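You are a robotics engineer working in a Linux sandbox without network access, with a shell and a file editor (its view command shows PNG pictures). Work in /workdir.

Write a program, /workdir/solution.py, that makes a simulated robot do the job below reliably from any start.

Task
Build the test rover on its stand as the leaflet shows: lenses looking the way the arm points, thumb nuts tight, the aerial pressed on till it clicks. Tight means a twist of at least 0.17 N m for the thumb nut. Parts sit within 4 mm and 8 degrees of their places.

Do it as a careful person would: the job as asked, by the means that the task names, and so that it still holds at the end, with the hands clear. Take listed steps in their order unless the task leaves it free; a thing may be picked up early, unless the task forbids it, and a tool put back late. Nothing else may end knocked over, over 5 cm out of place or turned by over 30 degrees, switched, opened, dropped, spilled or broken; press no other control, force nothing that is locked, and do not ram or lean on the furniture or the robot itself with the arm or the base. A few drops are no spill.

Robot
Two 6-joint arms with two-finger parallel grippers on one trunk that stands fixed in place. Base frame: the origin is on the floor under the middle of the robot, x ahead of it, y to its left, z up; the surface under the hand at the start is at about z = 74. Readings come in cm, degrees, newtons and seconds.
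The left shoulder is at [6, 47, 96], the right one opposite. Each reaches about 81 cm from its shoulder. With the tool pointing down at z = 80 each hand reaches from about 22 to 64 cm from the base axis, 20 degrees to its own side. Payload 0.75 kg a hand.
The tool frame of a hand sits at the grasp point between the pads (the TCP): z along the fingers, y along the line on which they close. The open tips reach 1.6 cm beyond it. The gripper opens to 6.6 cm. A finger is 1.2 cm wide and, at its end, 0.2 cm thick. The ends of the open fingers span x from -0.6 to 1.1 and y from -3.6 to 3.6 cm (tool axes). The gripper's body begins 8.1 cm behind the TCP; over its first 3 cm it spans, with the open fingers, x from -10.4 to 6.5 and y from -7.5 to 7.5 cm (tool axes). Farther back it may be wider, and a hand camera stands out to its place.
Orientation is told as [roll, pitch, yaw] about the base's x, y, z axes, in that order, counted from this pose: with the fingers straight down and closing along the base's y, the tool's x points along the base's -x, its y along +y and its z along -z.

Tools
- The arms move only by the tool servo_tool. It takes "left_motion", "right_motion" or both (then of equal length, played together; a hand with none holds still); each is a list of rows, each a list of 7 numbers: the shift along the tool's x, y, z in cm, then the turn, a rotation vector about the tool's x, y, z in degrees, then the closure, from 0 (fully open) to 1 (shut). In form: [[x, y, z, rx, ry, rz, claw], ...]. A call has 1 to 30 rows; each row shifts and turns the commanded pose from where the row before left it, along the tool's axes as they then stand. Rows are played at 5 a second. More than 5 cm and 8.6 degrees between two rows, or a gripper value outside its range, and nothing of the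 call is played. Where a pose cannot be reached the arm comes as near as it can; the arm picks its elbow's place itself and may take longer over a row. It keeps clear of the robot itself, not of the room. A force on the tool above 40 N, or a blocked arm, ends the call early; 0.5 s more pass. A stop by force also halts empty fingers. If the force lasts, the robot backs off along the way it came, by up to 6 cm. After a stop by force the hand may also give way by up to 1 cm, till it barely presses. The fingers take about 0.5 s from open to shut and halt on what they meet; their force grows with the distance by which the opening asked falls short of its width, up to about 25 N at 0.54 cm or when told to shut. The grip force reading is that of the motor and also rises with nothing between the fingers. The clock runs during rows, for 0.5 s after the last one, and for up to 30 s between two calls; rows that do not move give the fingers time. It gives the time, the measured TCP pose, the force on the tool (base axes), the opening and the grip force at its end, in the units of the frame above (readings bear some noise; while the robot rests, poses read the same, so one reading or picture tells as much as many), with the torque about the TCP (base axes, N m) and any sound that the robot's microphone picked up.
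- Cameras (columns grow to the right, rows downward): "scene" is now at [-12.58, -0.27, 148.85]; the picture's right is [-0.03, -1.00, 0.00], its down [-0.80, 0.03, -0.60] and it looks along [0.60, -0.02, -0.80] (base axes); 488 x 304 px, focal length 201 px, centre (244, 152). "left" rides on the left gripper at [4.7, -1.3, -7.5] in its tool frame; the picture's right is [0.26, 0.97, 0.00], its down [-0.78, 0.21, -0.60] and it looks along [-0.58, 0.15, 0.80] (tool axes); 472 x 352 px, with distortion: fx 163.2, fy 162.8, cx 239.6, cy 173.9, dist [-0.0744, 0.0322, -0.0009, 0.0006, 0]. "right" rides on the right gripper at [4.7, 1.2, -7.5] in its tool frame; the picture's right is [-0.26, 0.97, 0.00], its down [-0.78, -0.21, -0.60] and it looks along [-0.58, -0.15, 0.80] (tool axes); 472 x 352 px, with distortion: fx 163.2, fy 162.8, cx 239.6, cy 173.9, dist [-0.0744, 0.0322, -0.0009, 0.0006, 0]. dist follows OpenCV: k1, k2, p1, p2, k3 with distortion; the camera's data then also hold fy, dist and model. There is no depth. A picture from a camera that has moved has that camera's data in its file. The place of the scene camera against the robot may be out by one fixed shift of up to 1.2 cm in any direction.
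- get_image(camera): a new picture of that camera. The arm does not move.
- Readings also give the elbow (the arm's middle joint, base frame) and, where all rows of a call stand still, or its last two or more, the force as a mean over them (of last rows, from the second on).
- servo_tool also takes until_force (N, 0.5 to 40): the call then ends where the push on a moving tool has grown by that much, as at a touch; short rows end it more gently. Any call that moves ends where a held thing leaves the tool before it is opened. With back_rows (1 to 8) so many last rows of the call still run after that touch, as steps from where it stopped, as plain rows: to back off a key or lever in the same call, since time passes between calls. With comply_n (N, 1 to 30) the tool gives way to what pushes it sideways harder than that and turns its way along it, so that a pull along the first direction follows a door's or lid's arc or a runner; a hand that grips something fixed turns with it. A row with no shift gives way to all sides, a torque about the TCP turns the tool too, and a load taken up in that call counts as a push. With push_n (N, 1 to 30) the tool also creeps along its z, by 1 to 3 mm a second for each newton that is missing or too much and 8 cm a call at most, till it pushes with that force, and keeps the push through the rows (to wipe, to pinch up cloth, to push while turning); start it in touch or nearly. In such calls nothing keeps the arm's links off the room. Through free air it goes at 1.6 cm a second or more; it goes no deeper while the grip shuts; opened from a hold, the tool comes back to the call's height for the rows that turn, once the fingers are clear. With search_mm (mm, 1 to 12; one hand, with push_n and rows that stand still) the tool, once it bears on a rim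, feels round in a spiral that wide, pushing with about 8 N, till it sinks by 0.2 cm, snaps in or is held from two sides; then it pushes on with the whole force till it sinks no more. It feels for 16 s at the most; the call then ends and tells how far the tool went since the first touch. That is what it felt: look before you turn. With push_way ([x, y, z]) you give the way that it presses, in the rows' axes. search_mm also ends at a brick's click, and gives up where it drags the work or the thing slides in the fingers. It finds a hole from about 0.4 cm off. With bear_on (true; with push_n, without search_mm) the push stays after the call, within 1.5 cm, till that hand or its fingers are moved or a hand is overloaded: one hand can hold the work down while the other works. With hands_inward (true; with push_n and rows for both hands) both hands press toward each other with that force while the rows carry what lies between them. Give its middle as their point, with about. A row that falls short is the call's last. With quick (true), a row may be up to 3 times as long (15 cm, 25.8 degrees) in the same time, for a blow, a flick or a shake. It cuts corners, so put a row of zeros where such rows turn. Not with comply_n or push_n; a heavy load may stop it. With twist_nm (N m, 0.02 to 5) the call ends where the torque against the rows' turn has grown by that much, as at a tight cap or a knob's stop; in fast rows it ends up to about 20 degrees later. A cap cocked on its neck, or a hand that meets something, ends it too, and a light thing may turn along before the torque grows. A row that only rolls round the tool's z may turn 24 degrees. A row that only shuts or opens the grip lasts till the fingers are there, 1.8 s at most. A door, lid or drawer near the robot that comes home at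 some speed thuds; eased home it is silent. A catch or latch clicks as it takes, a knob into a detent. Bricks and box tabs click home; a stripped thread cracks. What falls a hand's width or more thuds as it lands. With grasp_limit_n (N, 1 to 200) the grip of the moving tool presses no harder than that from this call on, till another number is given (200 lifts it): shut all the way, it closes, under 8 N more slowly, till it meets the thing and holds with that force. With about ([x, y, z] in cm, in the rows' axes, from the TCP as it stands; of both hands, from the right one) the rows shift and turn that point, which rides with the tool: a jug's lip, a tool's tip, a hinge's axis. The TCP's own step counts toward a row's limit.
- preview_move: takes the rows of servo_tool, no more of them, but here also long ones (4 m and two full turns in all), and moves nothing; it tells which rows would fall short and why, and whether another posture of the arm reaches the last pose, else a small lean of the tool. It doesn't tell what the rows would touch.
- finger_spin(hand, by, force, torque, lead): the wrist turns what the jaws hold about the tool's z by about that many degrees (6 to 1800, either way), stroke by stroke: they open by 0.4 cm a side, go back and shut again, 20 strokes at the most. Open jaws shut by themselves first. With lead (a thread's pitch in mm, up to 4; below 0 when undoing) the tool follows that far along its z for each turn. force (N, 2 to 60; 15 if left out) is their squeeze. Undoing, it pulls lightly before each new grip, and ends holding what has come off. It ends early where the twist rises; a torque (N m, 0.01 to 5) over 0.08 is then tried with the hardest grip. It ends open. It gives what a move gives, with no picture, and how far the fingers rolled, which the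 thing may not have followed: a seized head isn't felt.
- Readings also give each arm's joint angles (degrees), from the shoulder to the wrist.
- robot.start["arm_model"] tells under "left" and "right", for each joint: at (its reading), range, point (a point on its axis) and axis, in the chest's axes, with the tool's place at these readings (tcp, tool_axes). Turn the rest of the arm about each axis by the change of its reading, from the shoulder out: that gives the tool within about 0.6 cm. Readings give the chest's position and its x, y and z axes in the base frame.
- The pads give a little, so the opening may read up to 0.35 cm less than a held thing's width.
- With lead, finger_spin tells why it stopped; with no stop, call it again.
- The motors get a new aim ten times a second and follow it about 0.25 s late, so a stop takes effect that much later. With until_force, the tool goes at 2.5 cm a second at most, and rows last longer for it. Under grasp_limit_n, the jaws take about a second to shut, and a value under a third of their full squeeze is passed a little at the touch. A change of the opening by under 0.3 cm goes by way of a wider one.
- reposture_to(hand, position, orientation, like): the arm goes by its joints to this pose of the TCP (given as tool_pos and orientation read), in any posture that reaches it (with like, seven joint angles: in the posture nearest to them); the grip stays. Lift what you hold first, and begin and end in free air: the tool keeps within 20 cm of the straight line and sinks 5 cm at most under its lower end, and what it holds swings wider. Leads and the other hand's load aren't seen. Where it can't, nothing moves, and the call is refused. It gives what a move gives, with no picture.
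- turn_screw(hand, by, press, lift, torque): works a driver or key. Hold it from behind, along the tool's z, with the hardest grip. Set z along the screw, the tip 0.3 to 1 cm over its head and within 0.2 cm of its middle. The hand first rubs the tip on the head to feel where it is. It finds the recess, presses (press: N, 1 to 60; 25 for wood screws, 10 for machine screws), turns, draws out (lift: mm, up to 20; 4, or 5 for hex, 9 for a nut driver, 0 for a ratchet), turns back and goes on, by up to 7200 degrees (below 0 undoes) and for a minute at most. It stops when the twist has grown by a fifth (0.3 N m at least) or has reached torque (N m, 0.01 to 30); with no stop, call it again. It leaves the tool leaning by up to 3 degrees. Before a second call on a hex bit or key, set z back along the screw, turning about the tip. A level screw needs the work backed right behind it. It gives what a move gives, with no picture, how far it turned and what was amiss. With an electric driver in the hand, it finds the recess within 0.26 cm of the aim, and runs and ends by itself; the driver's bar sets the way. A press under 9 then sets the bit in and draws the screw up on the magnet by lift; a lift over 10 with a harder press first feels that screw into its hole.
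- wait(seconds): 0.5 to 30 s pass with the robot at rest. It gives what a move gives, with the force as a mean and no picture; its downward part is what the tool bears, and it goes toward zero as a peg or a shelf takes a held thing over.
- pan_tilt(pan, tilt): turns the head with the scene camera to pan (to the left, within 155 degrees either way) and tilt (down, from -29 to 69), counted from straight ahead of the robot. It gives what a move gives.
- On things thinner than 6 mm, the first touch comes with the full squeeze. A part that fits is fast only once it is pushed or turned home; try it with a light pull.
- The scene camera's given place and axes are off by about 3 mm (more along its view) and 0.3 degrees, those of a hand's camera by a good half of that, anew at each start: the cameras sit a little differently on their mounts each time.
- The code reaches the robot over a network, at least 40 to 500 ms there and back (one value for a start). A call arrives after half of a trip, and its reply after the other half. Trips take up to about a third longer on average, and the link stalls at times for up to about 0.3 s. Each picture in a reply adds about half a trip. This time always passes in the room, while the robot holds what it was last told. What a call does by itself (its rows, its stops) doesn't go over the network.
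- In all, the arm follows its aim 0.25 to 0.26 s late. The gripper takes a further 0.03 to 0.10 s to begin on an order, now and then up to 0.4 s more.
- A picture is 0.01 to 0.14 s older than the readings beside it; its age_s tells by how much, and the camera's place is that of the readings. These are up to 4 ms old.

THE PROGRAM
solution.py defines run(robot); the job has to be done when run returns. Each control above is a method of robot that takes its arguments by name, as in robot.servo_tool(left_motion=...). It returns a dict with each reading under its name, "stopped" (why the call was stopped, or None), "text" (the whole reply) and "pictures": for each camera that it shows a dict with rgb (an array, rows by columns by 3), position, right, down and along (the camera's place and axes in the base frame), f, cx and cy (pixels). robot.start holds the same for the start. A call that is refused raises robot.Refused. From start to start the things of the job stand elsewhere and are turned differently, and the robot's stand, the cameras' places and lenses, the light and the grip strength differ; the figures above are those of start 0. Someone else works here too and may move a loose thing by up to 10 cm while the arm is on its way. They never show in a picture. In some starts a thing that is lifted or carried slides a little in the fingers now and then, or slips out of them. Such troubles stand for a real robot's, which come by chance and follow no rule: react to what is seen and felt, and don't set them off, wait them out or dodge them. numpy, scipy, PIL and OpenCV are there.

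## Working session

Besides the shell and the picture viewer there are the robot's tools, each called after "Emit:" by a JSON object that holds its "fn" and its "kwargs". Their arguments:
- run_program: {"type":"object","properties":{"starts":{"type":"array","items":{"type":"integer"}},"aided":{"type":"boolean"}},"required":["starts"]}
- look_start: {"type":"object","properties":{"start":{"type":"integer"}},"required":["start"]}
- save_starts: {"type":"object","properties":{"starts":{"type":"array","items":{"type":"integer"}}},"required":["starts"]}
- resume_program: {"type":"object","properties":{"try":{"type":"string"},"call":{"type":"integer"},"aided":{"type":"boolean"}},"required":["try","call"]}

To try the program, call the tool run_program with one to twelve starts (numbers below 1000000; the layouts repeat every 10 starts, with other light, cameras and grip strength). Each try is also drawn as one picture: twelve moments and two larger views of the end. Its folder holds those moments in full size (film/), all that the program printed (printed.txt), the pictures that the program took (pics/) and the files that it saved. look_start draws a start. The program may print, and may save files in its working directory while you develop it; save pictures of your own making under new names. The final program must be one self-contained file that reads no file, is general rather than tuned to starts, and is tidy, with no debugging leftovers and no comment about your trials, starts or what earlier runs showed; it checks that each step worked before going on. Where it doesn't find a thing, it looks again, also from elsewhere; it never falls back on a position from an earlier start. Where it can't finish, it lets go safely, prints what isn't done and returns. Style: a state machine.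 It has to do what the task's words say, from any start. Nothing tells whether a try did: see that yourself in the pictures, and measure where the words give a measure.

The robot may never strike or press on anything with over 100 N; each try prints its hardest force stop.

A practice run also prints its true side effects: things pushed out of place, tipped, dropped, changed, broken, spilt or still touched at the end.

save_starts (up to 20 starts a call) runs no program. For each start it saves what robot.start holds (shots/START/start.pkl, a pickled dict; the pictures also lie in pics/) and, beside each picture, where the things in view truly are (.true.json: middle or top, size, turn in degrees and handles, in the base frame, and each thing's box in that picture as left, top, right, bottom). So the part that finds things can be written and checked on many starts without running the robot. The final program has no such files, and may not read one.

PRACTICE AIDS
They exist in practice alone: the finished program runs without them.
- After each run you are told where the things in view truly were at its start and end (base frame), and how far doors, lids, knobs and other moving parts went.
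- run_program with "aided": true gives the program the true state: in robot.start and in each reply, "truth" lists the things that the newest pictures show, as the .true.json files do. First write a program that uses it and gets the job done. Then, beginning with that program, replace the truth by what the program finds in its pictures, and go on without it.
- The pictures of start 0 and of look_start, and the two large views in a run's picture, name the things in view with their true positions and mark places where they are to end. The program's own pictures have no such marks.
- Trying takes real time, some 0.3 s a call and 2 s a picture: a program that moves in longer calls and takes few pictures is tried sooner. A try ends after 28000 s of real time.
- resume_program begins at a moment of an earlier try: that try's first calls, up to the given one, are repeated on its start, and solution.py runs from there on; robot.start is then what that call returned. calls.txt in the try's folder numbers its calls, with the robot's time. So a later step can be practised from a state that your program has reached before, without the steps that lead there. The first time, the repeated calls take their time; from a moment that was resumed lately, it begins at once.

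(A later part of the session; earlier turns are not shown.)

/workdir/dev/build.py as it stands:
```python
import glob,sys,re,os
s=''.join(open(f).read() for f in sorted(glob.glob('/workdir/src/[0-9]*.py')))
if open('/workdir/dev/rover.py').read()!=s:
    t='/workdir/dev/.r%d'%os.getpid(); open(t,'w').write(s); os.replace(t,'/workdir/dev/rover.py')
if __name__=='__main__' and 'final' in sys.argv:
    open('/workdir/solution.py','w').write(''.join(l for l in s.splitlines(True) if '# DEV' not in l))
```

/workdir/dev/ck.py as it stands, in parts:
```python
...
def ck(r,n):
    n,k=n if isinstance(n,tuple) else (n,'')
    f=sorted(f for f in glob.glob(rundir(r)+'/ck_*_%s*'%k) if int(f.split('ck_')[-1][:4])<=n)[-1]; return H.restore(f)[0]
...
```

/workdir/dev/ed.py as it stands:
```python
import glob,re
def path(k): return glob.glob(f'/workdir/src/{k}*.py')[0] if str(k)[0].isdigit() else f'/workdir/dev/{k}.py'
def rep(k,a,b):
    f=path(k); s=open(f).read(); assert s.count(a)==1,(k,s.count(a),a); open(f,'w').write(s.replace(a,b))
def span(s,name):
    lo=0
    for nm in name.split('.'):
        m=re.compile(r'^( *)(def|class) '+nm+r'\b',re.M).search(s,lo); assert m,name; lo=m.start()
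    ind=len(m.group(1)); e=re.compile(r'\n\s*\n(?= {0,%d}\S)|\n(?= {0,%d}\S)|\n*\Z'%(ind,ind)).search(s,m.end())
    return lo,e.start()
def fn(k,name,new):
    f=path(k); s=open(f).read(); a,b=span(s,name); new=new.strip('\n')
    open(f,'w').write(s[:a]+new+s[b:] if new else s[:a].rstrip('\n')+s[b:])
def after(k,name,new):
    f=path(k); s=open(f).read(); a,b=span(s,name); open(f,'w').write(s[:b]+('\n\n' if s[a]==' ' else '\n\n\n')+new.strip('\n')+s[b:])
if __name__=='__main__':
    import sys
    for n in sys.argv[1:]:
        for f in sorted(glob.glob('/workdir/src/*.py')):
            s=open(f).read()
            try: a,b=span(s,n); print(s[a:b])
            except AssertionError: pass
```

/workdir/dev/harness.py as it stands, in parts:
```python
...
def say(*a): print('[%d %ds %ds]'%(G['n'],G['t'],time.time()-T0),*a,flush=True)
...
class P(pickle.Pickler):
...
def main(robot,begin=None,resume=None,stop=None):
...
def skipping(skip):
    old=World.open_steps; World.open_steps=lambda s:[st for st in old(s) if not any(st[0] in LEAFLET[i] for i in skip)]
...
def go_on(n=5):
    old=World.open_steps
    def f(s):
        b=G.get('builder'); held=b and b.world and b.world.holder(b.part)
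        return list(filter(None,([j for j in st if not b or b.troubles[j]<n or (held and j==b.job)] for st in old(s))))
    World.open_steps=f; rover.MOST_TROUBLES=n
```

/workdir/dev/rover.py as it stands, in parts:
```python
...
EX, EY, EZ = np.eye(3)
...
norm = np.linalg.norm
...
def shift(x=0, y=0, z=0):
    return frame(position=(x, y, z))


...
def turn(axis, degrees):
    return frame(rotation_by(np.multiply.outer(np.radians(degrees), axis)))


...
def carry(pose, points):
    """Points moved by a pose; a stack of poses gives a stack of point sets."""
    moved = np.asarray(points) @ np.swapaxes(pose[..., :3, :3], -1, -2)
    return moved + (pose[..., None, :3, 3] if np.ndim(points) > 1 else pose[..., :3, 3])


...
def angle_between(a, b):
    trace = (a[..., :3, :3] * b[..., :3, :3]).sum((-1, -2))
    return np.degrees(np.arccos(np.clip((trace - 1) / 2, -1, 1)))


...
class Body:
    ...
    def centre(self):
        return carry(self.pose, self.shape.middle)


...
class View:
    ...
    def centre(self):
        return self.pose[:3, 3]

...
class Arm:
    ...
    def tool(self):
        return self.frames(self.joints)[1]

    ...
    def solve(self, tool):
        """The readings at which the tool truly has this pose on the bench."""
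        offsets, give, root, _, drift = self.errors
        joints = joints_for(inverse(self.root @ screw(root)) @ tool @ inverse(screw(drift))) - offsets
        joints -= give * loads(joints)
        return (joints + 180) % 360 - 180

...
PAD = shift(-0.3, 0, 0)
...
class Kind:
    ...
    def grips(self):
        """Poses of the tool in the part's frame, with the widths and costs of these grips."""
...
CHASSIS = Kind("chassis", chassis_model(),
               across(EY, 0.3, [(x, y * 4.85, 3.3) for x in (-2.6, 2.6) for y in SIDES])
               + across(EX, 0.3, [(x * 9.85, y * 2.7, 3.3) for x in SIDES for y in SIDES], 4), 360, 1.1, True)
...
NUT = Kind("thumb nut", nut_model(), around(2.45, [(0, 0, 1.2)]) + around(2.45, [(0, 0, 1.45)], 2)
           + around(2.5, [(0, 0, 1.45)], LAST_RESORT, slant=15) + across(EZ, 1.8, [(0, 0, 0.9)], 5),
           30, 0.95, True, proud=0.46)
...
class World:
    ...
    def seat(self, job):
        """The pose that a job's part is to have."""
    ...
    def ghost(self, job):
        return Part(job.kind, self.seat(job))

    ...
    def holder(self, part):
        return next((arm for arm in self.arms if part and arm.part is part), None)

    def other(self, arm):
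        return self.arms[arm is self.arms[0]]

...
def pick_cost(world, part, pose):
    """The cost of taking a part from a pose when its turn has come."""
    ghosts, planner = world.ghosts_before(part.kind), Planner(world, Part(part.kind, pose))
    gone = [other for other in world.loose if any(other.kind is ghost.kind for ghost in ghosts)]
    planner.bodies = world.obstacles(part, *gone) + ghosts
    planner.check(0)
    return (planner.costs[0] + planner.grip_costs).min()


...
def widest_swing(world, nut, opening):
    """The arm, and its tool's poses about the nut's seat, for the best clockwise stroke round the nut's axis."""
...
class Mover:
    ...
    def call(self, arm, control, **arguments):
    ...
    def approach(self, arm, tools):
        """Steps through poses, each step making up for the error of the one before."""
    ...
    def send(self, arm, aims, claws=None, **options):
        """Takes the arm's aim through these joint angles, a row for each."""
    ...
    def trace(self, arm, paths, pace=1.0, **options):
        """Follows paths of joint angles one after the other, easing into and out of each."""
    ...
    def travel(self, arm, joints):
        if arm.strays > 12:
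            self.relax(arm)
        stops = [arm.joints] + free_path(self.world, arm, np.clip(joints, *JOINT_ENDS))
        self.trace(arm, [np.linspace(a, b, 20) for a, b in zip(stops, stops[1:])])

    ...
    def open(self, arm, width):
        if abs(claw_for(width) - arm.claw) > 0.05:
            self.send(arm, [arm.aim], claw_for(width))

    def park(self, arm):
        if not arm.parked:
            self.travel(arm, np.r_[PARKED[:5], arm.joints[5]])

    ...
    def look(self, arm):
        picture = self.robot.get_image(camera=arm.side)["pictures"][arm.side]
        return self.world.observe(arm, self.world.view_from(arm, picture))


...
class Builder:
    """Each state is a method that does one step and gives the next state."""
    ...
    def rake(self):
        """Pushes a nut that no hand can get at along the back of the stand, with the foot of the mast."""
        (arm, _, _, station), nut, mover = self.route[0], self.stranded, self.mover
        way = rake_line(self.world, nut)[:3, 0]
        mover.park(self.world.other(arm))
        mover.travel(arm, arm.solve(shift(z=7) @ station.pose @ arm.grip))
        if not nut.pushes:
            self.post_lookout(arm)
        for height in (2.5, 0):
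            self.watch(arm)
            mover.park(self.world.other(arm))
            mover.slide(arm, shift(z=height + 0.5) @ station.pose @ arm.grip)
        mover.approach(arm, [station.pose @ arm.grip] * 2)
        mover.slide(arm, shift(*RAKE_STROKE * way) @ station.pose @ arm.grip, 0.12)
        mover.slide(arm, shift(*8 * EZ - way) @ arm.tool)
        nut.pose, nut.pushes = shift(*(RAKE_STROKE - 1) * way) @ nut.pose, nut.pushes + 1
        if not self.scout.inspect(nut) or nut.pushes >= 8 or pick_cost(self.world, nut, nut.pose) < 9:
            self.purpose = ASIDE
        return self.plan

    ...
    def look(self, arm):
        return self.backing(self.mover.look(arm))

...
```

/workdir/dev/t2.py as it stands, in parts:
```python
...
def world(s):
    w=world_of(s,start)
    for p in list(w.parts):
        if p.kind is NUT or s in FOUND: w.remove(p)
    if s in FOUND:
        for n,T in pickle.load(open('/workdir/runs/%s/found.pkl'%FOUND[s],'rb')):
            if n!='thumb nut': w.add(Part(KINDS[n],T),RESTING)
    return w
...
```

```bash
cd /workdir/dev; ./l2 043s161 0 640 'travel|PLAN|CHOOSE|approach|look|sink|draw|wiggle|CHECK|RECOVER' | cut -c1-130 | tail -n +20
```

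```text
41 admit thumb nut [8.3 8.3 .9] .92 up 1.00
41 admit thumb nut [-.8 46.9 -.1] .91 up 1.00
41 INSPECT wheel leg aside None
47 admit wheel leg [2.5 15.8 4.7] .86 up 1.00
47 PICK wheel leg aside None
59 SET_DOWN wheel leg aside None
96 INSPECT dish aside (-.44, -.48)
101 admit dish [-12.4 -5.4 2.2] .98 up 1.00
101 PICK dish aside (-.44, -.48)
114 SET_DOWN dish aside (-.44, -.48)
154 INSPECT thumb nut aside (-.44, -.48)
158 admit thumb nut [8.2 8.3 .9] .91 up 1.00
158 route inf (0.3s) []
158 route 4.2 (0.2s) [('left', 1.4, 'SEAT', 'tilt 37')]
158 PICK mast rake (-.44, -.48)
173 in_hand False [0. 0. 0. 0. 0. 0.] [.25 .36 .38 .37 .62]
173 route 5.7 (0.1s) [('left', 1.28, 'SEAT', 'tilt 37')]
173 RAKE mast rake (-.44, -.48)
191 admit thumb nut [10.2 14.1 .9] .76 up 1.00
191 route .8 (0.1s) [('left', 1.26, 'SEAT', 'tilt 38')]
191 RAKE mast rake (-.44, -.48)
208 admit thumb nut [10.1 8.2 .9] .60 up 1.00
208 route 12.1 (1.0s) [('left', 1.26, 'REST', 'tilt 38'), ('left', 1.8, 'SEAT', 'tilt 45')]
208 SET_DOWN mast rake (-.44, -.48)
211 in_hand False [0. 0. 0. 0. 0. 0.] [.55 .5 .33 .15 .33]
238 route 6.1 (0.2s) [('left', 1.8, 'SEAT', 'tilt 45')]
238 PICK mast rake (-.44, -.48)
254 route 3.1 (0.0s) [('left', 1.4, 'SEAT', 'tilt 45')]
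254 RAKE mast rake (-.44, -.48)
270 admit thumb nut [10. 13.4 .9] .83 up 1.00
270 route 7.8 (0.9s) [('left', 1.4, 'REST', 'tilt 45'), ('left', 1.4, 'SEAT', 'tilt 38')]
270 SET_DOWN mast rake (-.44, -.48)
310 route 2.1 (0.1s) [('left', 1.4, 'SEAT', 'tilt 37')]
310 PICK mast rake (-.44, -.48)
325 in_hand False [0. 0. 0. 0. 0. 0.] [.64 .48 .34 .32 .22]
325 route 1.8 (0.0s) [('left', 1.22, 'SEAT', 'tilt 36')]
325 RAKE mast rake (-.44, -.48)
338 admit thumb nut [10. 7.5 .9] .88 up 1.00
338 route 11.6 (0.9s) [('left', 1.22, 'REST', 'tilt 37'), ('left', 1.8, 'SEAT', 'tilt 45')]
338 SET_DOWN mast rake (-.44, -.48)
340 in_hand False [0. 0. 0. 0. 0. 0.] [.63 .39 .33 .2 .33]
367 route 6.7 (0.2s) [('left', 1.8, 'SEAT', 'tilt 45')]
367 PICK mast rake (-.44, -.48)
383 route 3.1 (0.0s) [('left', 1.53, 'SEAT', 'tilt 46')]
383 RAKE mast rake (-.44, -.48)
397 admit thumb nut [10. 12.8 .9] .94 up 1.00
397 route 8.3 (1.5s) [('left', 1.49, 'REST', 'tilt 46'), ('left', 1.4, 'SEAT', 'tilt 38')]
397 SET_DOWN mast rake (-.44, -.48)
426 route 2.4 (0.1s) [('left', 1.4, 'SEAT', 'tilt 38')]
426 PICK mast rake (-.44, -.48)
440 route 1.7 (0.0s) [('left', 1.26, 'SEAT', 'tilt 38')]
440 RAKE mast rake (-.44, -.48)
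456 admit thumb nut [9.9 6.8 .9] .77 up 1.00
456 route 11.3 (1.7s) [('left', 1.26, 'REST', 'tilt 39'), ('left', 1.8, 'SEAT', 'tilt 45')]
456 SET_DOWN mast rake (-.44, -.48)
495 route 5.8 (0.1s) [('left', 1.8, 'SEAT', 'tilt 45')]
495 PICK mast rake (-.44, -.48)
511 route 2.5 (0.0s) [('left', 1.42, 'SEAT', 'tilt 45')]
511 RAKE mast rake (-.44, -.48)
526 admit thumb nut [9.6 .9 .9] .93 up 1.00
526 route 18.7 (2.2s) [('left', 1.42, 'REST', 'tilt 45'), ('left', 1.8, 'SEAT', 'tilt 60')]
526 SET_DOWN mast rake (-.44, -.48)
534 in_hand False [0. 0. 0. 0. 0. 0.] [.61 .59 .37 .31 .52]
566 route 15.6 (1.1s) [('left', 1.8, 'SEAT', 'tilt 60')]
566 PICK mast rake (-.44, -.48)
580 route 9.2 (0.0s) [('left', 1.48, 'SEAT', 'tilt 60')]
580 RAKE mast rake (-.44, -.48)
594 admit thumb nut [9.7 7.1 .9] .93 up 1.00
594 SET_DOWN mast aside (-.44, -.48)
596 in_hand False [0. 0. 0. 0. 0. 0.] [.67 .49 .69 .63 .66]
618 INSPECT thumb nut aside (-.44, -.48)
623 admit thumb nut [9.6 7.1 .9] .92 up 1.00
623 route inf (1.1s) []
623 TROUBLE no way to bring it there in ['plan']
623 INSPECT thumb nut aside (-.44, -.48)
627 admit thumb nut [9.7 7.2 .9] .89 up 1.00
627 route inf (1.3s) []
627 TROUBLE no way to bring it there in ['plan']
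627 INSPECT thumb nut aside (-.44, -.48)
631 admit thumb nut [9.8 7.1 .8] .95 up 1.00
631 route inf (2.2s) []
631 TROUBLE no way to bring it there in ['plan']
631 INSPECT chassis (-.44, -.48)
635 admit chassis [-14. 31.4 3.2] .92 up 1.00
635 route .6 (0.1s) [('left', .3, 'SEAT', 'tilt 22')]
635 PICK chassis (-.44, -.48)
```

```bash
cd /workdir/dev; cat > t4.py <<'E'
from ck import *
for r,n in (('043_start161',158),('043_start161',270),('039_start131',150)):
    b=ck(r,n); w=b.world; nut=min([p for p in w.loose if p.kind is NUT],key=lambda p:norm(p.centre[:2]-(9,8)))
    print(r,nut.centre,[(p.name,p.centre[:2].round().tolist()) for p in w.loose if norm(p.centre[:2]-(8,8))<22])
    for x in (8,9,10,11):
        print(x,' '.join('%d:%.0f'%(y,pick_cost(w,nut,shift(x-nut.centre[0],y-nut.centre[1])@nut.pose)) for y in range(-24,25,2)))
E
./py t4.py; grep -n -A12 "^def stand_model\|^def rack_model\|^def keep_out\|^def table_model" ../src/30_models.py | cut -c1-170; grep -n "SPAN =\|SPAN,\|STAND_AT" ../src/30_models.py | head -3
```

```text
043_start161 [8.25 8.3  0.88] [('wheel leg', [7.0, 24.0]), ('camera head', [-10.0, 13.0]), ('wheel leg', [1.0, 24.0]), ('thumb nut', [8.0, 8.0])]
8 -24:2 -22:2 -20:2 -18:3 -16:6 -14:15 -12:inf -10:inf -8:inf -6:inf -4:inf -2:inf 0:inf 2:inf 4:inf 6:inf 8:inf 10:inf 12:5 14:4 16:5 18:6 20:6 22:32 24:inf
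9 -24:2 -22:2 -20:2 -18:3 -16:10 -14:20 -12:inf -10:inf -8:inf -6:inf -4:inf -2:inf 0:inf 2:inf 4:inf 6:inf 8:inf 10:inf 12:14 14:4 16:5 18:8 20:6 22:inf 24:inf
10 -24:2 -22:3 -20:3 -18:3 -16:11 -14:inf -12:inf -10:inf -8:inf -6:inf -4:inf -2:inf 0:inf 2:inf 4:inf 6:inf 8:inf 10:inf 12:18 14:4 16:5 18:12 20:12 22:7 24:inf
11 -24:2 -22:3 -20:3 -18:4 -16:6 -14:inf -12:inf -10:inf -8:inf -6:inf -4:inf -2:inf 0:inf 2:inf 4:inf 6:inf 8:inf 10:inf 12:inf 14:4 16:5 18:8 20:19 22:15 24:9
043_start161 [10.04 13.38  0.88] [('wheel leg', [7.0, 24.0]), ('mast', [8.0, 11.0]), ('camera head', [-10.0, 13.0]), ('wheel leg', [1.0, 24.0]), ('thumb nut', [10.0, 13.0])]
8 -24:2 -22:2 -20:2 -18:3 -16:5 -14:14 -12:inf -10:inf -8:inf -6:inf -4:inf -2:inf 0:inf 2:inf 4:inf 6:inf 8:inf 10:inf 12:inf 14:inf 16:14 18:8 20:6 22:32 24:inf
9 -24:2 -22:2 -20:2 -18:3 -16:9 -14:19 -12:inf -10:inf -8:inf -6:inf -4:inf -2:inf 0:inf 2:inf 4:inf 6:inf 8:inf 10:inf 12:inf 14:inf 16:20 18:20 20:8 22:inf 24:inf
10 -24:2 -22:3 -20:3 -18:3 -16:11 -14:inf -12:inf -10:inf -8:inf -6:inf -4:inf -2:inf 0:inf 2:inf 4:inf 6:inf 8:inf 10:inf 12:inf 14:inf 16:inf 18:inf 20:15 22:7 24:inf
11 -24:2 -22:3 -20:3 -18:4 -16:5 -14:inf -12:inf -10:inf -8:inf -6:inf -4:inf -2:inf 0:inf 2:inf 4:inf 6:inf 8:inf 10:inf 12:inf 14:inf 16:inf 18:inf 20:inf 22:inf 24:9
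039_start131 [8.24 8.31 0.88] [('wheel leg', [7.0, 24.0]), ('camera head', [-10.0, 13.0]), ('wheel leg', [1.0, 24.0]), ('thumb nut', [8.0, 8.0])]
8 -24:2 -22:2 -20:2 -18:3 -16:5 -14:14 -12:inf -10:inf -8:inf -6:inf -4:inf -2:inf 0:inf 2:inf 4:inf 6:inf 8:inf 10:inf 12:5 14:4 16:5 18:6 20:6 22:31 24:inf
9 -24:2 -22:2 -20:2 -18:3 -16:9 -14:20 -12:inf -10:inf -8:inf -6:inf -4:inf -2:inf 0:inf 2:inf 4:inf 6:inf 8:inf 10:inf 12:14 14:4 16:5 18:8 20:5 22:25 24:inf
10 -24:2 -22:2 -20:3 -18:3 -16:11 -14:inf -12:inf -10:inf -8:inf -6:inf -4:inf -2:inf 0:inf 2:inf 4:inf 6:inf 8:inf 10:inf 12:17 14:4 16:5 18:12 20:11 22:6 24:inf
11 -24:2 -22:3 -20:3 -18:4 -16:5 -14:inf -12:inf -10:inf -8:inf -6:inf -4:inf -2:inf 0:inf 2:inf 4:inf 6:inf 8:inf 10:inf 12:inf 14:4 16:6 18:8 20:19 22:14 24:9
11:def table_model():
12-    return (box(TABLE, (-26.5, 60), 60, (-4, -1)) + box(BROWN, *MAT_SPAN.T, (-1, -0.1))
13-            + box(MAT, *MAT_SPAN.T, (-0.1, 0)))
14-
15-
16:def stand_model():
17-    top = 4.46
18-    guide = (box(YELLOW, 0.85, (0, 0.33), (top - 0.33, top + 0.46))
19-             + put(shift(0, 0, top + 0.35) @ turn(EX, -23.04), box(YELLOW, 0.95, (0, 0.10), (0, 0.79))))
20-    solids = box(YELLOW, 4.46, 10.95, (0, 1.05)) + box(YELLOW, 5.50, 9.21, (top - 0.27, top))
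21-    for half_turn, side in itertools.product((0, 180), (-1, 1)):
22-        solids += put(turn(EZ, half_turn) @ shift(side * 3.20, 10.14),
23-                      guide + box(YELLOW, 0.83, (-1, 0), (top - 0.30, top)))
24-        solids += put(turn(EZ, half_turn + 90) @ shift(side * 3.88, 5.13), guide)
25-    for side in (-1, 1):
26-        solids += at(0, side * 6.01, rod(METAL, 1.21, (1, top - 1 / 10)))
27-    return at(*STAND_AT, solids)
28-
--
30:def rack_model():
31-    top = 8.12
32-    solids = box(BLACK, 1.58, 9.95, (5.99, top))
33-    for side in (-1, 1):
34-        solids += at(0, side * 3.98, box(BLACK, 1.15, 1.16, (0, 7)))
35-        solids += at(side * 4.68, 0, box(BLACK, 1.10, 9.46, (0, 0.41)))
36-    return at(4, 32, solids)
37-
38-
39-def holders_model():
40-    solids = (at(-17, 16, walls(BLACK, 0.93, 0.93, 0.33, (0, 1.52)))
41-              + at(-16.98, 8.02, box(BLACK, 0.40, 0.41, (0, 0.96)))
42-              + at(-16.99, -0.98, rod(BLACK, 0.79, (0, 1.17)))
--
132:def keep_out(base):
133-    """The room that the basket, the leaflet and the robot's own platform take."""
134-    return (box(UNKNOWN, (13.4, 45), (8, 60), (-1, 6.5)) + box(UNKNOWN, (17.5, 45), (8, 60), (-1, 10.5))
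135-            + put(shift(18, 0, -1) @ turn(EY, 26), box(UNKNOWN, (0, 20), (-60, 5), (0, 32)))
136-            + put(base, box(UNKNOWN, (-10, 18), 60, (70, 85.3))))
5:MAT_SPAN = np.array([(-22, -46.5), (12, 45.5)])
6:TABLE_SPAN = np.array([(-27.5, -53), (19, 56)])
7:STAND_AT = (-0.44, -0.48)
```

```bash
cd /workdir/dev; ./l2 043s161 640 1800 'travel|PLAN|CHOOSE|approach|look|sink|draw|wiggle|CHECK|RECOVER|in_hand False|INSPECT' | cut -c1-130 | head -70
```

```text
647 route .3 (0.0s) [('left', .25, 'SEAT', 'tilt 22')]
647 FIT chassis (-.44, -.48)
671 SEATED? chassis [0. -.2 0. -.09 -.02 .03]
671 route 37.4 (1.1s) [('left', 2.15, 'REST', 'tilt 15'), ('right', 2.15, 'AIR', 'tilt 69'), ('left', 2.7, 'AIR', 'tilt 95'), ('ri
671 PICK wheel leg (7.8, 5.53)
688 route 35.9 (1.4s) [('left', 2.09, 'REST', 'tilt 14'), ('right', 2.15, 'AIR', 'tilt 69'), ('left', 2.7, 'AIR', 'tilt 95'), ('ri
688 SET_DOWN wheel leg (7.8, 5.53)
719 route 30.9 (1.6s) [('right', 2.15, 'AIR', 'tilt 69'), ('left', 2.7, 'AIR', 'tilt 95'), ('right', 2.15, 'SEAT', 'tilt 45')]
719 PICK wheel leg (7.8, 5.53)
739 route 28.4 (1.3s) [('right', 2.09, 'AIR', 'tilt 48'), ('left', 2.7, 'AIR', 'tilt 60'), ('right', 2.15, 'SEAT', 'tilt 45')]
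739 HAND_OVER wheel leg (7.8, 5.53)
755 route 13.7 (1.0s) [('left', 2.72, 'AIR', 'tilt 59'), ('right', 2.15, 'SEAT', 'tilt 45')]
755 HAND_OVER wheel leg (7.8, 5.53)
770 route 1.6 (0.0s) [('right', 2.09, 'SEAT', 'tilt 46')]
770 FIT wheel leg (7.8, 5.53)
799 SEATED? wheel leg [.4 1.7 -.7 .03 .06 .05]
799 route 10.3 (0.1s) [('left', 2.15, 'SEAT', 'tilt 53')]
799 PICK wheel leg (0, 5.53)
816 route 4.1 (0.0s) [('left', 2.09, 'SEAT', 'tilt 52')]
816 FIT wheel leg (0, 5.53)
845 SEATED? wheel leg [-.8 2.3 -1. .15 -.03 .02]
845 route 3.4 (0.1s) [('left', 2.15, 'SEAT', 'tilt 45')]
845 PICK wheel leg (-7.8, 5.53)
860 route 1.0 (0.1s) [('left', 2.09, 'SEAT', 'tilt 45')]
860 FIT wheel leg (-7.8, 5.53)
1095 TROUBLE it does not go in in ['fit', 'lower']
1098 route 10.9 (0.2s) [('left', 2.09, 'REST', 'tilt 53'), ('left', 2.15, 'SEAT', 'tilt 37')]
1098 SET_DOWN wheel leg (-7.8, 5.53)
1129 route 4.8 (0.1s) [('left', 2.15, 'SEAT', 'tilt 37')]
1129 PICK wheel leg (-7.8, 5.53)
1144 route 3.6 (0.0s) [('left', 2.07, 'SEAT', 'tilt 36')]
1144 FIT wheel leg (-7.8, 5.53)
1304 TROUBLE it does not go in in ['fit', 'lower']
1307 route 27.2 (0.6s) [('left', 2.07, 'AIR', 'tilt 38'), ('right', 2.7, 'AIR', 'tilt 90'), ('left', 2.15, 'SEAT', 'tilt 37')]
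1307 HAND_OVER wheel leg (-7.8, 5.53)
1325 route 12.7 (0.8s) [('right', 2.74, 'AIR', 'tilt 91'), ('left', 2.15, 'SEAT', 'tilt 37')]
1325 HAND_OVER wheel leg (-7.8, 5.53)
1340 route 2.7 (0.0s) [('left', 2.07, 'SEAT', 'tilt 36')]
1340 FIT wheel leg (-7.8, 5.53)
1505 TROUBLE it does not go in in ['fit', 'lower']
1508 route 22.0 (0.2s) [('left', 2.07, 'REST', 'tilt 53'), ('left', 2.15, 'SEAT', 'tilt 37')]
1508 SET_DOWN wheel leg (-7.8, 5.53)
1546 route 7.3 (0.0s) [('left', 2.15, 'SEAT', 'tilt 38')]
1546 PICK wheel leg (-7.8, 5.53)
1561 route 2.8 (0.0s) [('left', 2.11, 'SEAT', 'tilt 37')]
1561 FIT wheel leg (-7.8, 5.53)
1721 TROUBLE it does not go in in ['fit', 'lower']
1724 route 29.2 (0.8s) [('left', 2.09, 'SEAT', 'tilt 39')]
1724 SET_DOWN wheel leg aside (-7.8, 5.53)
1746 admit mast [-17. 16. 5.8] .87 up 1.00
1746 route 2.2 (0.1s) [('left', 2.15, 'SEAT', 'tilt 30')]
1746 PICK wheel leg (7.8, -5.53)
1762 route .4 (0.0s) [('left', 2.09, 'SEAT', 'tilt 31')]
1762 FIT wheel leg (7.8, -5.53)
```

```bash
cd /workdir/dev; cat > e_.py <<'E'
from ed import *
rep('70',"gone = [other for other in world.loose if any(other.kind is ghost.kind for ghost in ghosts)]","gone = [other for other in world.loose if world.holder(other) or any(other.kind is ghost.kind for ghost in ghosts)]")
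rep('80',"pick_cost(self.world, nut, nut.pose) < 9:","pick_cost(self.world, nut, nut.pose) < 8 + 1.5 * nut.pushes:")
E
./py e_.py; ./py build.py
cat > nutx.py <<'E'
from harness import *
def yaw(b,arm):
    b.robot.get_image(camera=arm.side); p=carry(G['B'],b.part.centre); c=[t for t in G['truth'] if t['name']=='thumb nut']
    t=min(c,key=lambda t:norm(t['centre']-p)); return t['yaw'],t['centre'][2]
def ring(tilt,a0,n,dz=0,back=0.8):
    h=0.3+0.85*np.cos(np.radians(tilt))+0.7*abs(np.sin(np.radians(tilt)))+dz
    return shift(z=h)@turn(EZ,a0-np.arange(n)*6)@turn(EY,180+tilt)@PAD@shift(z=-back)
def stroke(b,arm,grips,name,pace=1,pre=None,see=True,**o):
    m=b.mover; tools=shift(*b.world.seat(b.job)[:3,3])@grips
    now=arm.tool.copy(); now[2,3]=tools[0][2,3]+1.8; q=arm.solve(np.array([now,shift(z=1.8)@tools[0]]))
    m.trace(arm,[np.array([arm.joints,q[0]]),np.linspace(q[0],q[1],20)],(0.5,2.5),quick=True)
    m.approach(arm,[shift(z=h)@tools[0] for h in (0.8,0)]); m.send(arm,[arm.aim],1); r=m.reply; s=arm.side; M0=r[s+'_moment'][2]; g=r[s+'_grasp_force']; st=False
    try:
        if pre: pre(tools)
        else: m.trace(arm,[arm.solve(tools)],pace,**o)
    except Stopped: st=True
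    r=m.reply; a=angle_between(tools[0],arm.tool); e=(arm.tool-tools[angle_between(tools,arm.tool).argmin()])[:3,3]; w=arm.width
    arm.claw=1; m.open(arm,4.2)
    say('X',name,o,'ang %d'%a,st,e,w,'g',g,r[s+'_grasp_force'],'M',M0,r[s+'_moment'][2],yaw(b,arm) if see else ''); return st
def prepare():
    skipping((1,2,3)); rover.unsteady=lambda w:[]; old=rover.in_the_way
    rover.in_the_way=lambda w,p: not (p.kind is NUT and abs(p.centre[1])<6) and p.kind in (NUT,) and old(w,p)
    fo=Builder.first_of
    Builder.first_of=lambda s,parts,jobs:(min(parts,key=lambda p:p.centre[1]),max(jobs,key=lambda j:j.x)) if jobs[0].kind is NUT else fo(s,parts,jobs)
def first(b):
    m=b.mover; arm,grips=widest_swing(b.world,b.part,4.2); m.park(b.world.other(arm)); m.open(arm,4.2)
    m.travel(arm,arm.solve(shift(*b.world.seat(b.job)[:3,3]+2*EZ)@grips[0])); b.look(arm); say('X',len(grips),grips[0,2,2],yaw(b,arm))
    for i in range(7): stroke(b,arm,grips,'free',1,twist_nm=0.21)
    P(open('ck_%04d_x.pkl'%G['n'],'wb')).dump((b,'tighten',{k:G[k] for k in('n','pic','B')}))
    for t in (0.05,0.08,0.11,0.14,0.17,0.21):
        for i in range(6 if t<0.1 else 2):
            if stroke(b,arm,grips[15:36] if t<0.1 else grips[20:31],'slow',0.25,twist_nm=t): break
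    g=grips[20:31]
    for i in range(2): stroke(b,arm,g,'pace1',1)
    for i in range(2): stroke(b,arm,shift(z=-0.3)@g,'deep',1)
    for i in range(3): stroke(b,arm,grips[15:36],'quick',2.9,quick=True)
    def spin(tools):
        m.call(arm,'finger_spin',hand=arm.side,by=90,force=60,torque=0.25,lead=0.8); arm.aim,arm.strays=arm.joints,np.inf
    for i in range(2): stroke(b,arm,g,'spin',pre=spin)
    return b.finish
E
cat > ../solution.py <<'E'
import sys; sys.path.insert(0,'/workdir/dev')
from nutx import *
def run(robot):
    go_on(4); G['most']=14; G['until']=3600
    if os.getcwd().endswith('161'):
        return main(robot, stop=lambda b,nm: nm=='pick' and b.part.kind is CHASSIS)
    prepare(); Builder.tighten=first
    main(robot)
E
```

```text
(no output)
```

Emit:
{"fn": "run_program", "kwargs": {"starts": [160,161], "aided": true}}

```text
start 160: the program ran to its end; ended at 1262 s after 874 calls; force stops 0; side effects: none; picture: runs/044_start160/film.png
truly, at the start (base frame, cm): rover chassis middle [41.9, 15.0, 78.1], turned -90.0 degrees; wheel leg middle [66.8, 22.6, 79.9], turned -7.0 degrees; wheel leg middle [56.8, 15.7, 80.4], turned -90.0 degrees; wheel leg middle [50.5, 5.3, 78.9], turned -174.0 degrees; wheel leg middle [53.5, 33.0, 78.8], turned -22.0 degrees; wheel leg middle [63.2, 15.7, 80.4], turned 90.0 degrees; wheel leg middle [63.2, 7.7, 80.4], turned 90.0 degrees; rover battery middle [44.5, -26.9, 76.5], turned -56.0 degrees; rover computer middle [38.3, -52.0, 76.5], turned 82.0 degrees; rover deck middle [60.5, -50.3, 76.3], turned -90.0 degrees; solar wing middle [47.3, -40.8, 76.7], turned -90.0 degrees; solar wing middle [47.3, -55.3, 76.7], turned -90.0 degrees; camera mast middle [39.0, -0.3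, 80.8], turned -90.0 degrees; camera head middle [34.1, -10.0, 76.7], turned 167.0 degrees; dish aerial middle [32.3, -20.4, 76.3], turned -112.0 degrees; coring arm middle [35.8, -32.2, 75.9], turned 116.0 degrees
truly, at the end (base frame, cm): rover chassis middle [55.6, -17.3, 82.6], turned -90.0 degrees; wheel leg middle [66.7, 22.6, 79.8], turned -7.0 degrees; wheel leg middle [56.8, 15.7, 80.4], turned -90.0 degrees; wheel leg middle [46.9, 4.6, 77.4], turned 13.0 degrees; wheel leg middle [53.5, 33.0, 78.8], turned -22.0 degrees; wheel leg middle [63.2, 15.7, 80.4], turned 90.0 degrees; wheel leg middle [63.2, 7.7, 80.4], turned 90.0 degrees; rover battery middle [44.5, -26.9, 76.5], turned -56.0 degrees; rover computer middle [38.3, -52.0, 76.5], turned 82.0 degrees; rover deck middle [55.7, -16.6, 85.3], turned -90.0 degrees; solar wing middle [47.3, -16.5, 85.8], turned -90.0 degrees; solar wing middle [64.2, -16.6, 85.8], turned 90.0 degrees; camera mast middle [52.7, -21.2, 90.2], turned 0.0 degrees; camera head middle [52.7, -21.6, 96.5], turned -88.0 degrees; dish aerial middle [58.8, -12.1, 86.7], turned 1.0 degrees; coring arm middle [35.8, -32.2, 75.9], turned 127.0 degrees

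start 161: the program ran to its end; ended at 371 s after 250 calls; force stops 0; side effects: none; picture: runs/044_start161/film.png
truly, at the start (base frame, cm): rover chassis middle [42.0, 35.0, 78.1], turned -90.0 degrees; wheel leg middle [56.8, 43.7, 80.4], turned -90.0 degrees; wheel leg middle [56.8, 35.7, 80.4], turned -90.0 degrees; wheel leg middle [58.4, 19.6, 79.8], turned -154.0 degrees; wheel leg middle [63.2, 43.7, 80.4], turned 90.0 degrees; wheel leg middle [63.2, 35.7, 80.4], turned 90.0 degrees; wheel leg middle [63.2, 27.7, 80.4], turned 90.0 degrees; rover battery middle [34.1, -34.8, 76.5], turned 20.0 degrees; rover computer middle [38.5, -25.3, 76.5], turned -90.0 degrees; rover deck middle [60.5, -30.3, 76.3], turned -90.0 degrees; solar wing middle [47.3, -20.8, 76.7], turned -90.0 degrees; solar wing middle [47.3, -35.3, 76.7], turned -90.0 degrees; camera mast middle [39.0, 19.7, 80.8], turned -90.0 degrees; camera head middle [45.6, 17.0, 76.7], turned -89.0 degrees; dish aerial middle [43.7, -1.5, 77.3], turned -88.0 degrees; coring arm middle [32.4, 15.9, 75.0], turned 61.0 degrees
truly, at the end (base frame, cm): rover chassis middle [42.0, 35.0, 78.1], turned -90.0 degrees; wheel leg middle [56.8, 43.7, 80.4], turned -90.0 degrees; wheel leg middle [56.8, 35.7, 80.4], turned -90.0 degrees; wheel leg middle [56.9, 27.6, 80.4], turned -90.0 degrees; wheel leg middle [63.2, 43.7, 80.4], turned 90.0 degrees; wheel leg middle [63.2, 35.7, 80.4], turned 90.0 degrees; wheel leg middle [63.2, 27.7, 80.4], turned 90.0 degrees; rover battery middle [34.1, -34.8, 76.5], turned 20.0 degrees; rover computer middle [38.5, -25.3, 76.5], turned -90.0 degrees; rover deck middle [60.5, -30.3, 76.3], turned -90.0 degrees; solar wing middle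 [47.3, -20.8, 76.7], turned -90.0 degrees; solar wing middle [47.3, -35.3, 76.7], turned -90.0 degrees; camera mast middle [39.0, 19.7, 80.8], turned -90.0 degrees; camera head middle [45.6, 17.0, 76.7], turned -89.0 degrees; dish aerial middle [39.0, 2.7, 77.3], turned -98.0 degrees; coring arm middle [32.4, 15.9, 75.0], turned 61.0 degrees
```

```bash
cd /workdir/dev; ./sm 044s160 | tail -40; grep " X " ../runs/044_start160/printed.txt | head -40; cat nutx.py; cat ../solution.py
```

```text
89 SEATED? chassis [.1 .2 -.3 .04 -.02 .01]
136 SEATED? deck [-.1 .3 -0. .07 -.01 .02]
179 SEATED? thumb nut [-.1 -.6 0. -0. .01 .54]
183 TROUBLE min() iterable argument is empty in []
187 TROUBLE min() iterable argument is empty in []
191 TROUBLE min() iterable argument is empty in []
195 TROUBLE min() iterable argument is empty in []
436 SEATED? thumb nut [.4 .7 0. .02 .03 .58]
440 TROUBLE min() iterable argument is empty in []
444 TROUBLE min() iterable argument is empty in []
448 TROUBLE min() iterable argument is empty in []
452 TROUBLE min() iterable argument is empty in []
544 SEATED? solar wing [.4 4.1 .1 .09 -.02 .19]
600 SEATED? solar wing [-.1 -3.1 -.1 -.08 .04 .09]
644 SEATED? dish [-1.2 .4 -0. 0. -.11 .09]
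701 TEXT ['heard: snap']
713 SEATED? red aerial [1.2 .1 0. .05 .08 .22]
775 SEATED? mast [.7 .3 -.2 .01 .07 -.08]
868 SEATED? camera head [1.7 -.4 -.9 .05 .13 -.04]
874 END cpu 173
from harness import *
def yaw(b,arm):
    b.robot.get_image(camera=arm.side); p=carry(G['B'],b.part.centre); c=[t for t in G['truth'] if t['name']=='thumb nut']
    t=min(c,key=lambda t:norm(t['centre']-p)); return t['yaw'],t['centre'][2]
def ring(tilt,a0,n,dz=0,back=0.8):
    h=0.3+0.85*np.cos(np.radians(tilt))+0.7*abs(np.sin(np.radians(tilt)))+dz
    return shift(z=h)@turn(EZ,a0-np.arange(n)*6)@turn(EY,180+tilt)@PAD@shift(z=-back)
def stroke(b,arm,grips,name,pace=1,pre=None,see=True,**o):
    m=b.mover; tools=shift(*b.world.seat(b.job)[:3,3])@grips
    now=arm.tool.copy(); now[2,3]=tools[0][2,3]+1.8; q=arm.solve(np.array([now,shift(z=1.8)@tools[0]]))
    m.trace(arm,[np.array([arm.joints,q[0]]),np.linspace(q[0],q[1],20)],(0.5,2.5),quick=True)
    m.approach(arm,[shift(z=h)@tools[0] for h in (0.8,0)]); m.send(arm,[arm.aim],1); r=m.reply; s=arm.side; M0=r[s+'_moment'][2]; g=r[s+'_grasp_force']; st=False
    try:
        if pre: pre(tools)
        else: m.trace(arm,[arm.solve(tools)],pace,**o)
    except Stopped: st=True
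    r=m.reply; a=angle_between(tools[0],arm.tool); e=(arm.tool-tools[angle_between(tools,arm.tool).argmin()])[:3,3]; w=arm.width
    arm.claw=1; m.open(arm,4.2)
    say('X',name,o,'ang %d'%a,st,e,w,'g',g,r[s+'_grasp_force'],'M',M0,r[s+'_moment'][2],yaw(b,arm) if see else ''); return st
def prepare():
    skipping((1,2,3)); rover.unsteady=lambda w:[]; old=rover.in_the_way
    rover.in_the_way=lambda w,p: not (p.kind is NUT and abs(p.centre[1])<6) and p.kind in (NUT,) and old(w,p)
    fo=Builder.first_of
    Builder.first_of=lambda s,parts,jobs:(min(parts,key=lambda p:p.centre[1]),max(jobs,key=lambda j:j.x)) if jobs[0].kind is NUT else fo(s,parts,jobs)
def first(b):
    m=b.mover; arm,grips=widest_swing(b.world,b.part,4.2); m.park(b.world.other(arm)); m.open(arm,4.2)
    m.travel(arm,arm.solve(shift(*b.world.seat(b.job)[:3,3]+2*EZ)@grips[0])); b.look(arm); say('X',len(grips),grips[0,2,2],yaw(b,arm))
    for i in range(7): stroke(b,arm,grips,'free',1,twist_nm=0.21)
    P(open('ck_%04d_x.pkl'%G['n'],'wb')).dump((b,'tighten',{k:G[k] for k in('n','pic','B')}))
    for t in (0.05,0.08,0.11,0.14,0.17,0.21):
        for i in range(6 if t<0.1 else 2):
            if stroke(b,arm,grips[15:36] if t<0.1 else grips[20:31],'slow',0.25,twist_nm=t): break
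    g=grips[20:31]
    for i in range(2): stroke(b,arm,g,'pace1',1)
    for i in range(2): stroke(b,arm,shift(z=-0.3)@g,'deep',1)
    for i in range(3): stroke(b,arm,grips[15:36],'quick',2.9,quick=True)
    def spin(tools):
        m.call(arm,'finger_spin',hand=arm.side,by=90,force=60,torque=0.25,lead=0.8); arm.aim,arm.strays=arm.joints,np.inf
    for i in range(2): stroke(b,arm,g,'spin',pre=spin)
    return b.finish
import sys; sys.path.insert(0,'/workdir/dev')
from nutx import *
def run(robot):
    go_on(4); G['most']=14; G['until']=3600
    if os.getcwd().endswith('161'):
        return main(robot, stop=lambda b,nm: nm=='pick' and b.part.kind is CHASSIS)
    prepare(); Builder.tighten=first
    main(robot)
```

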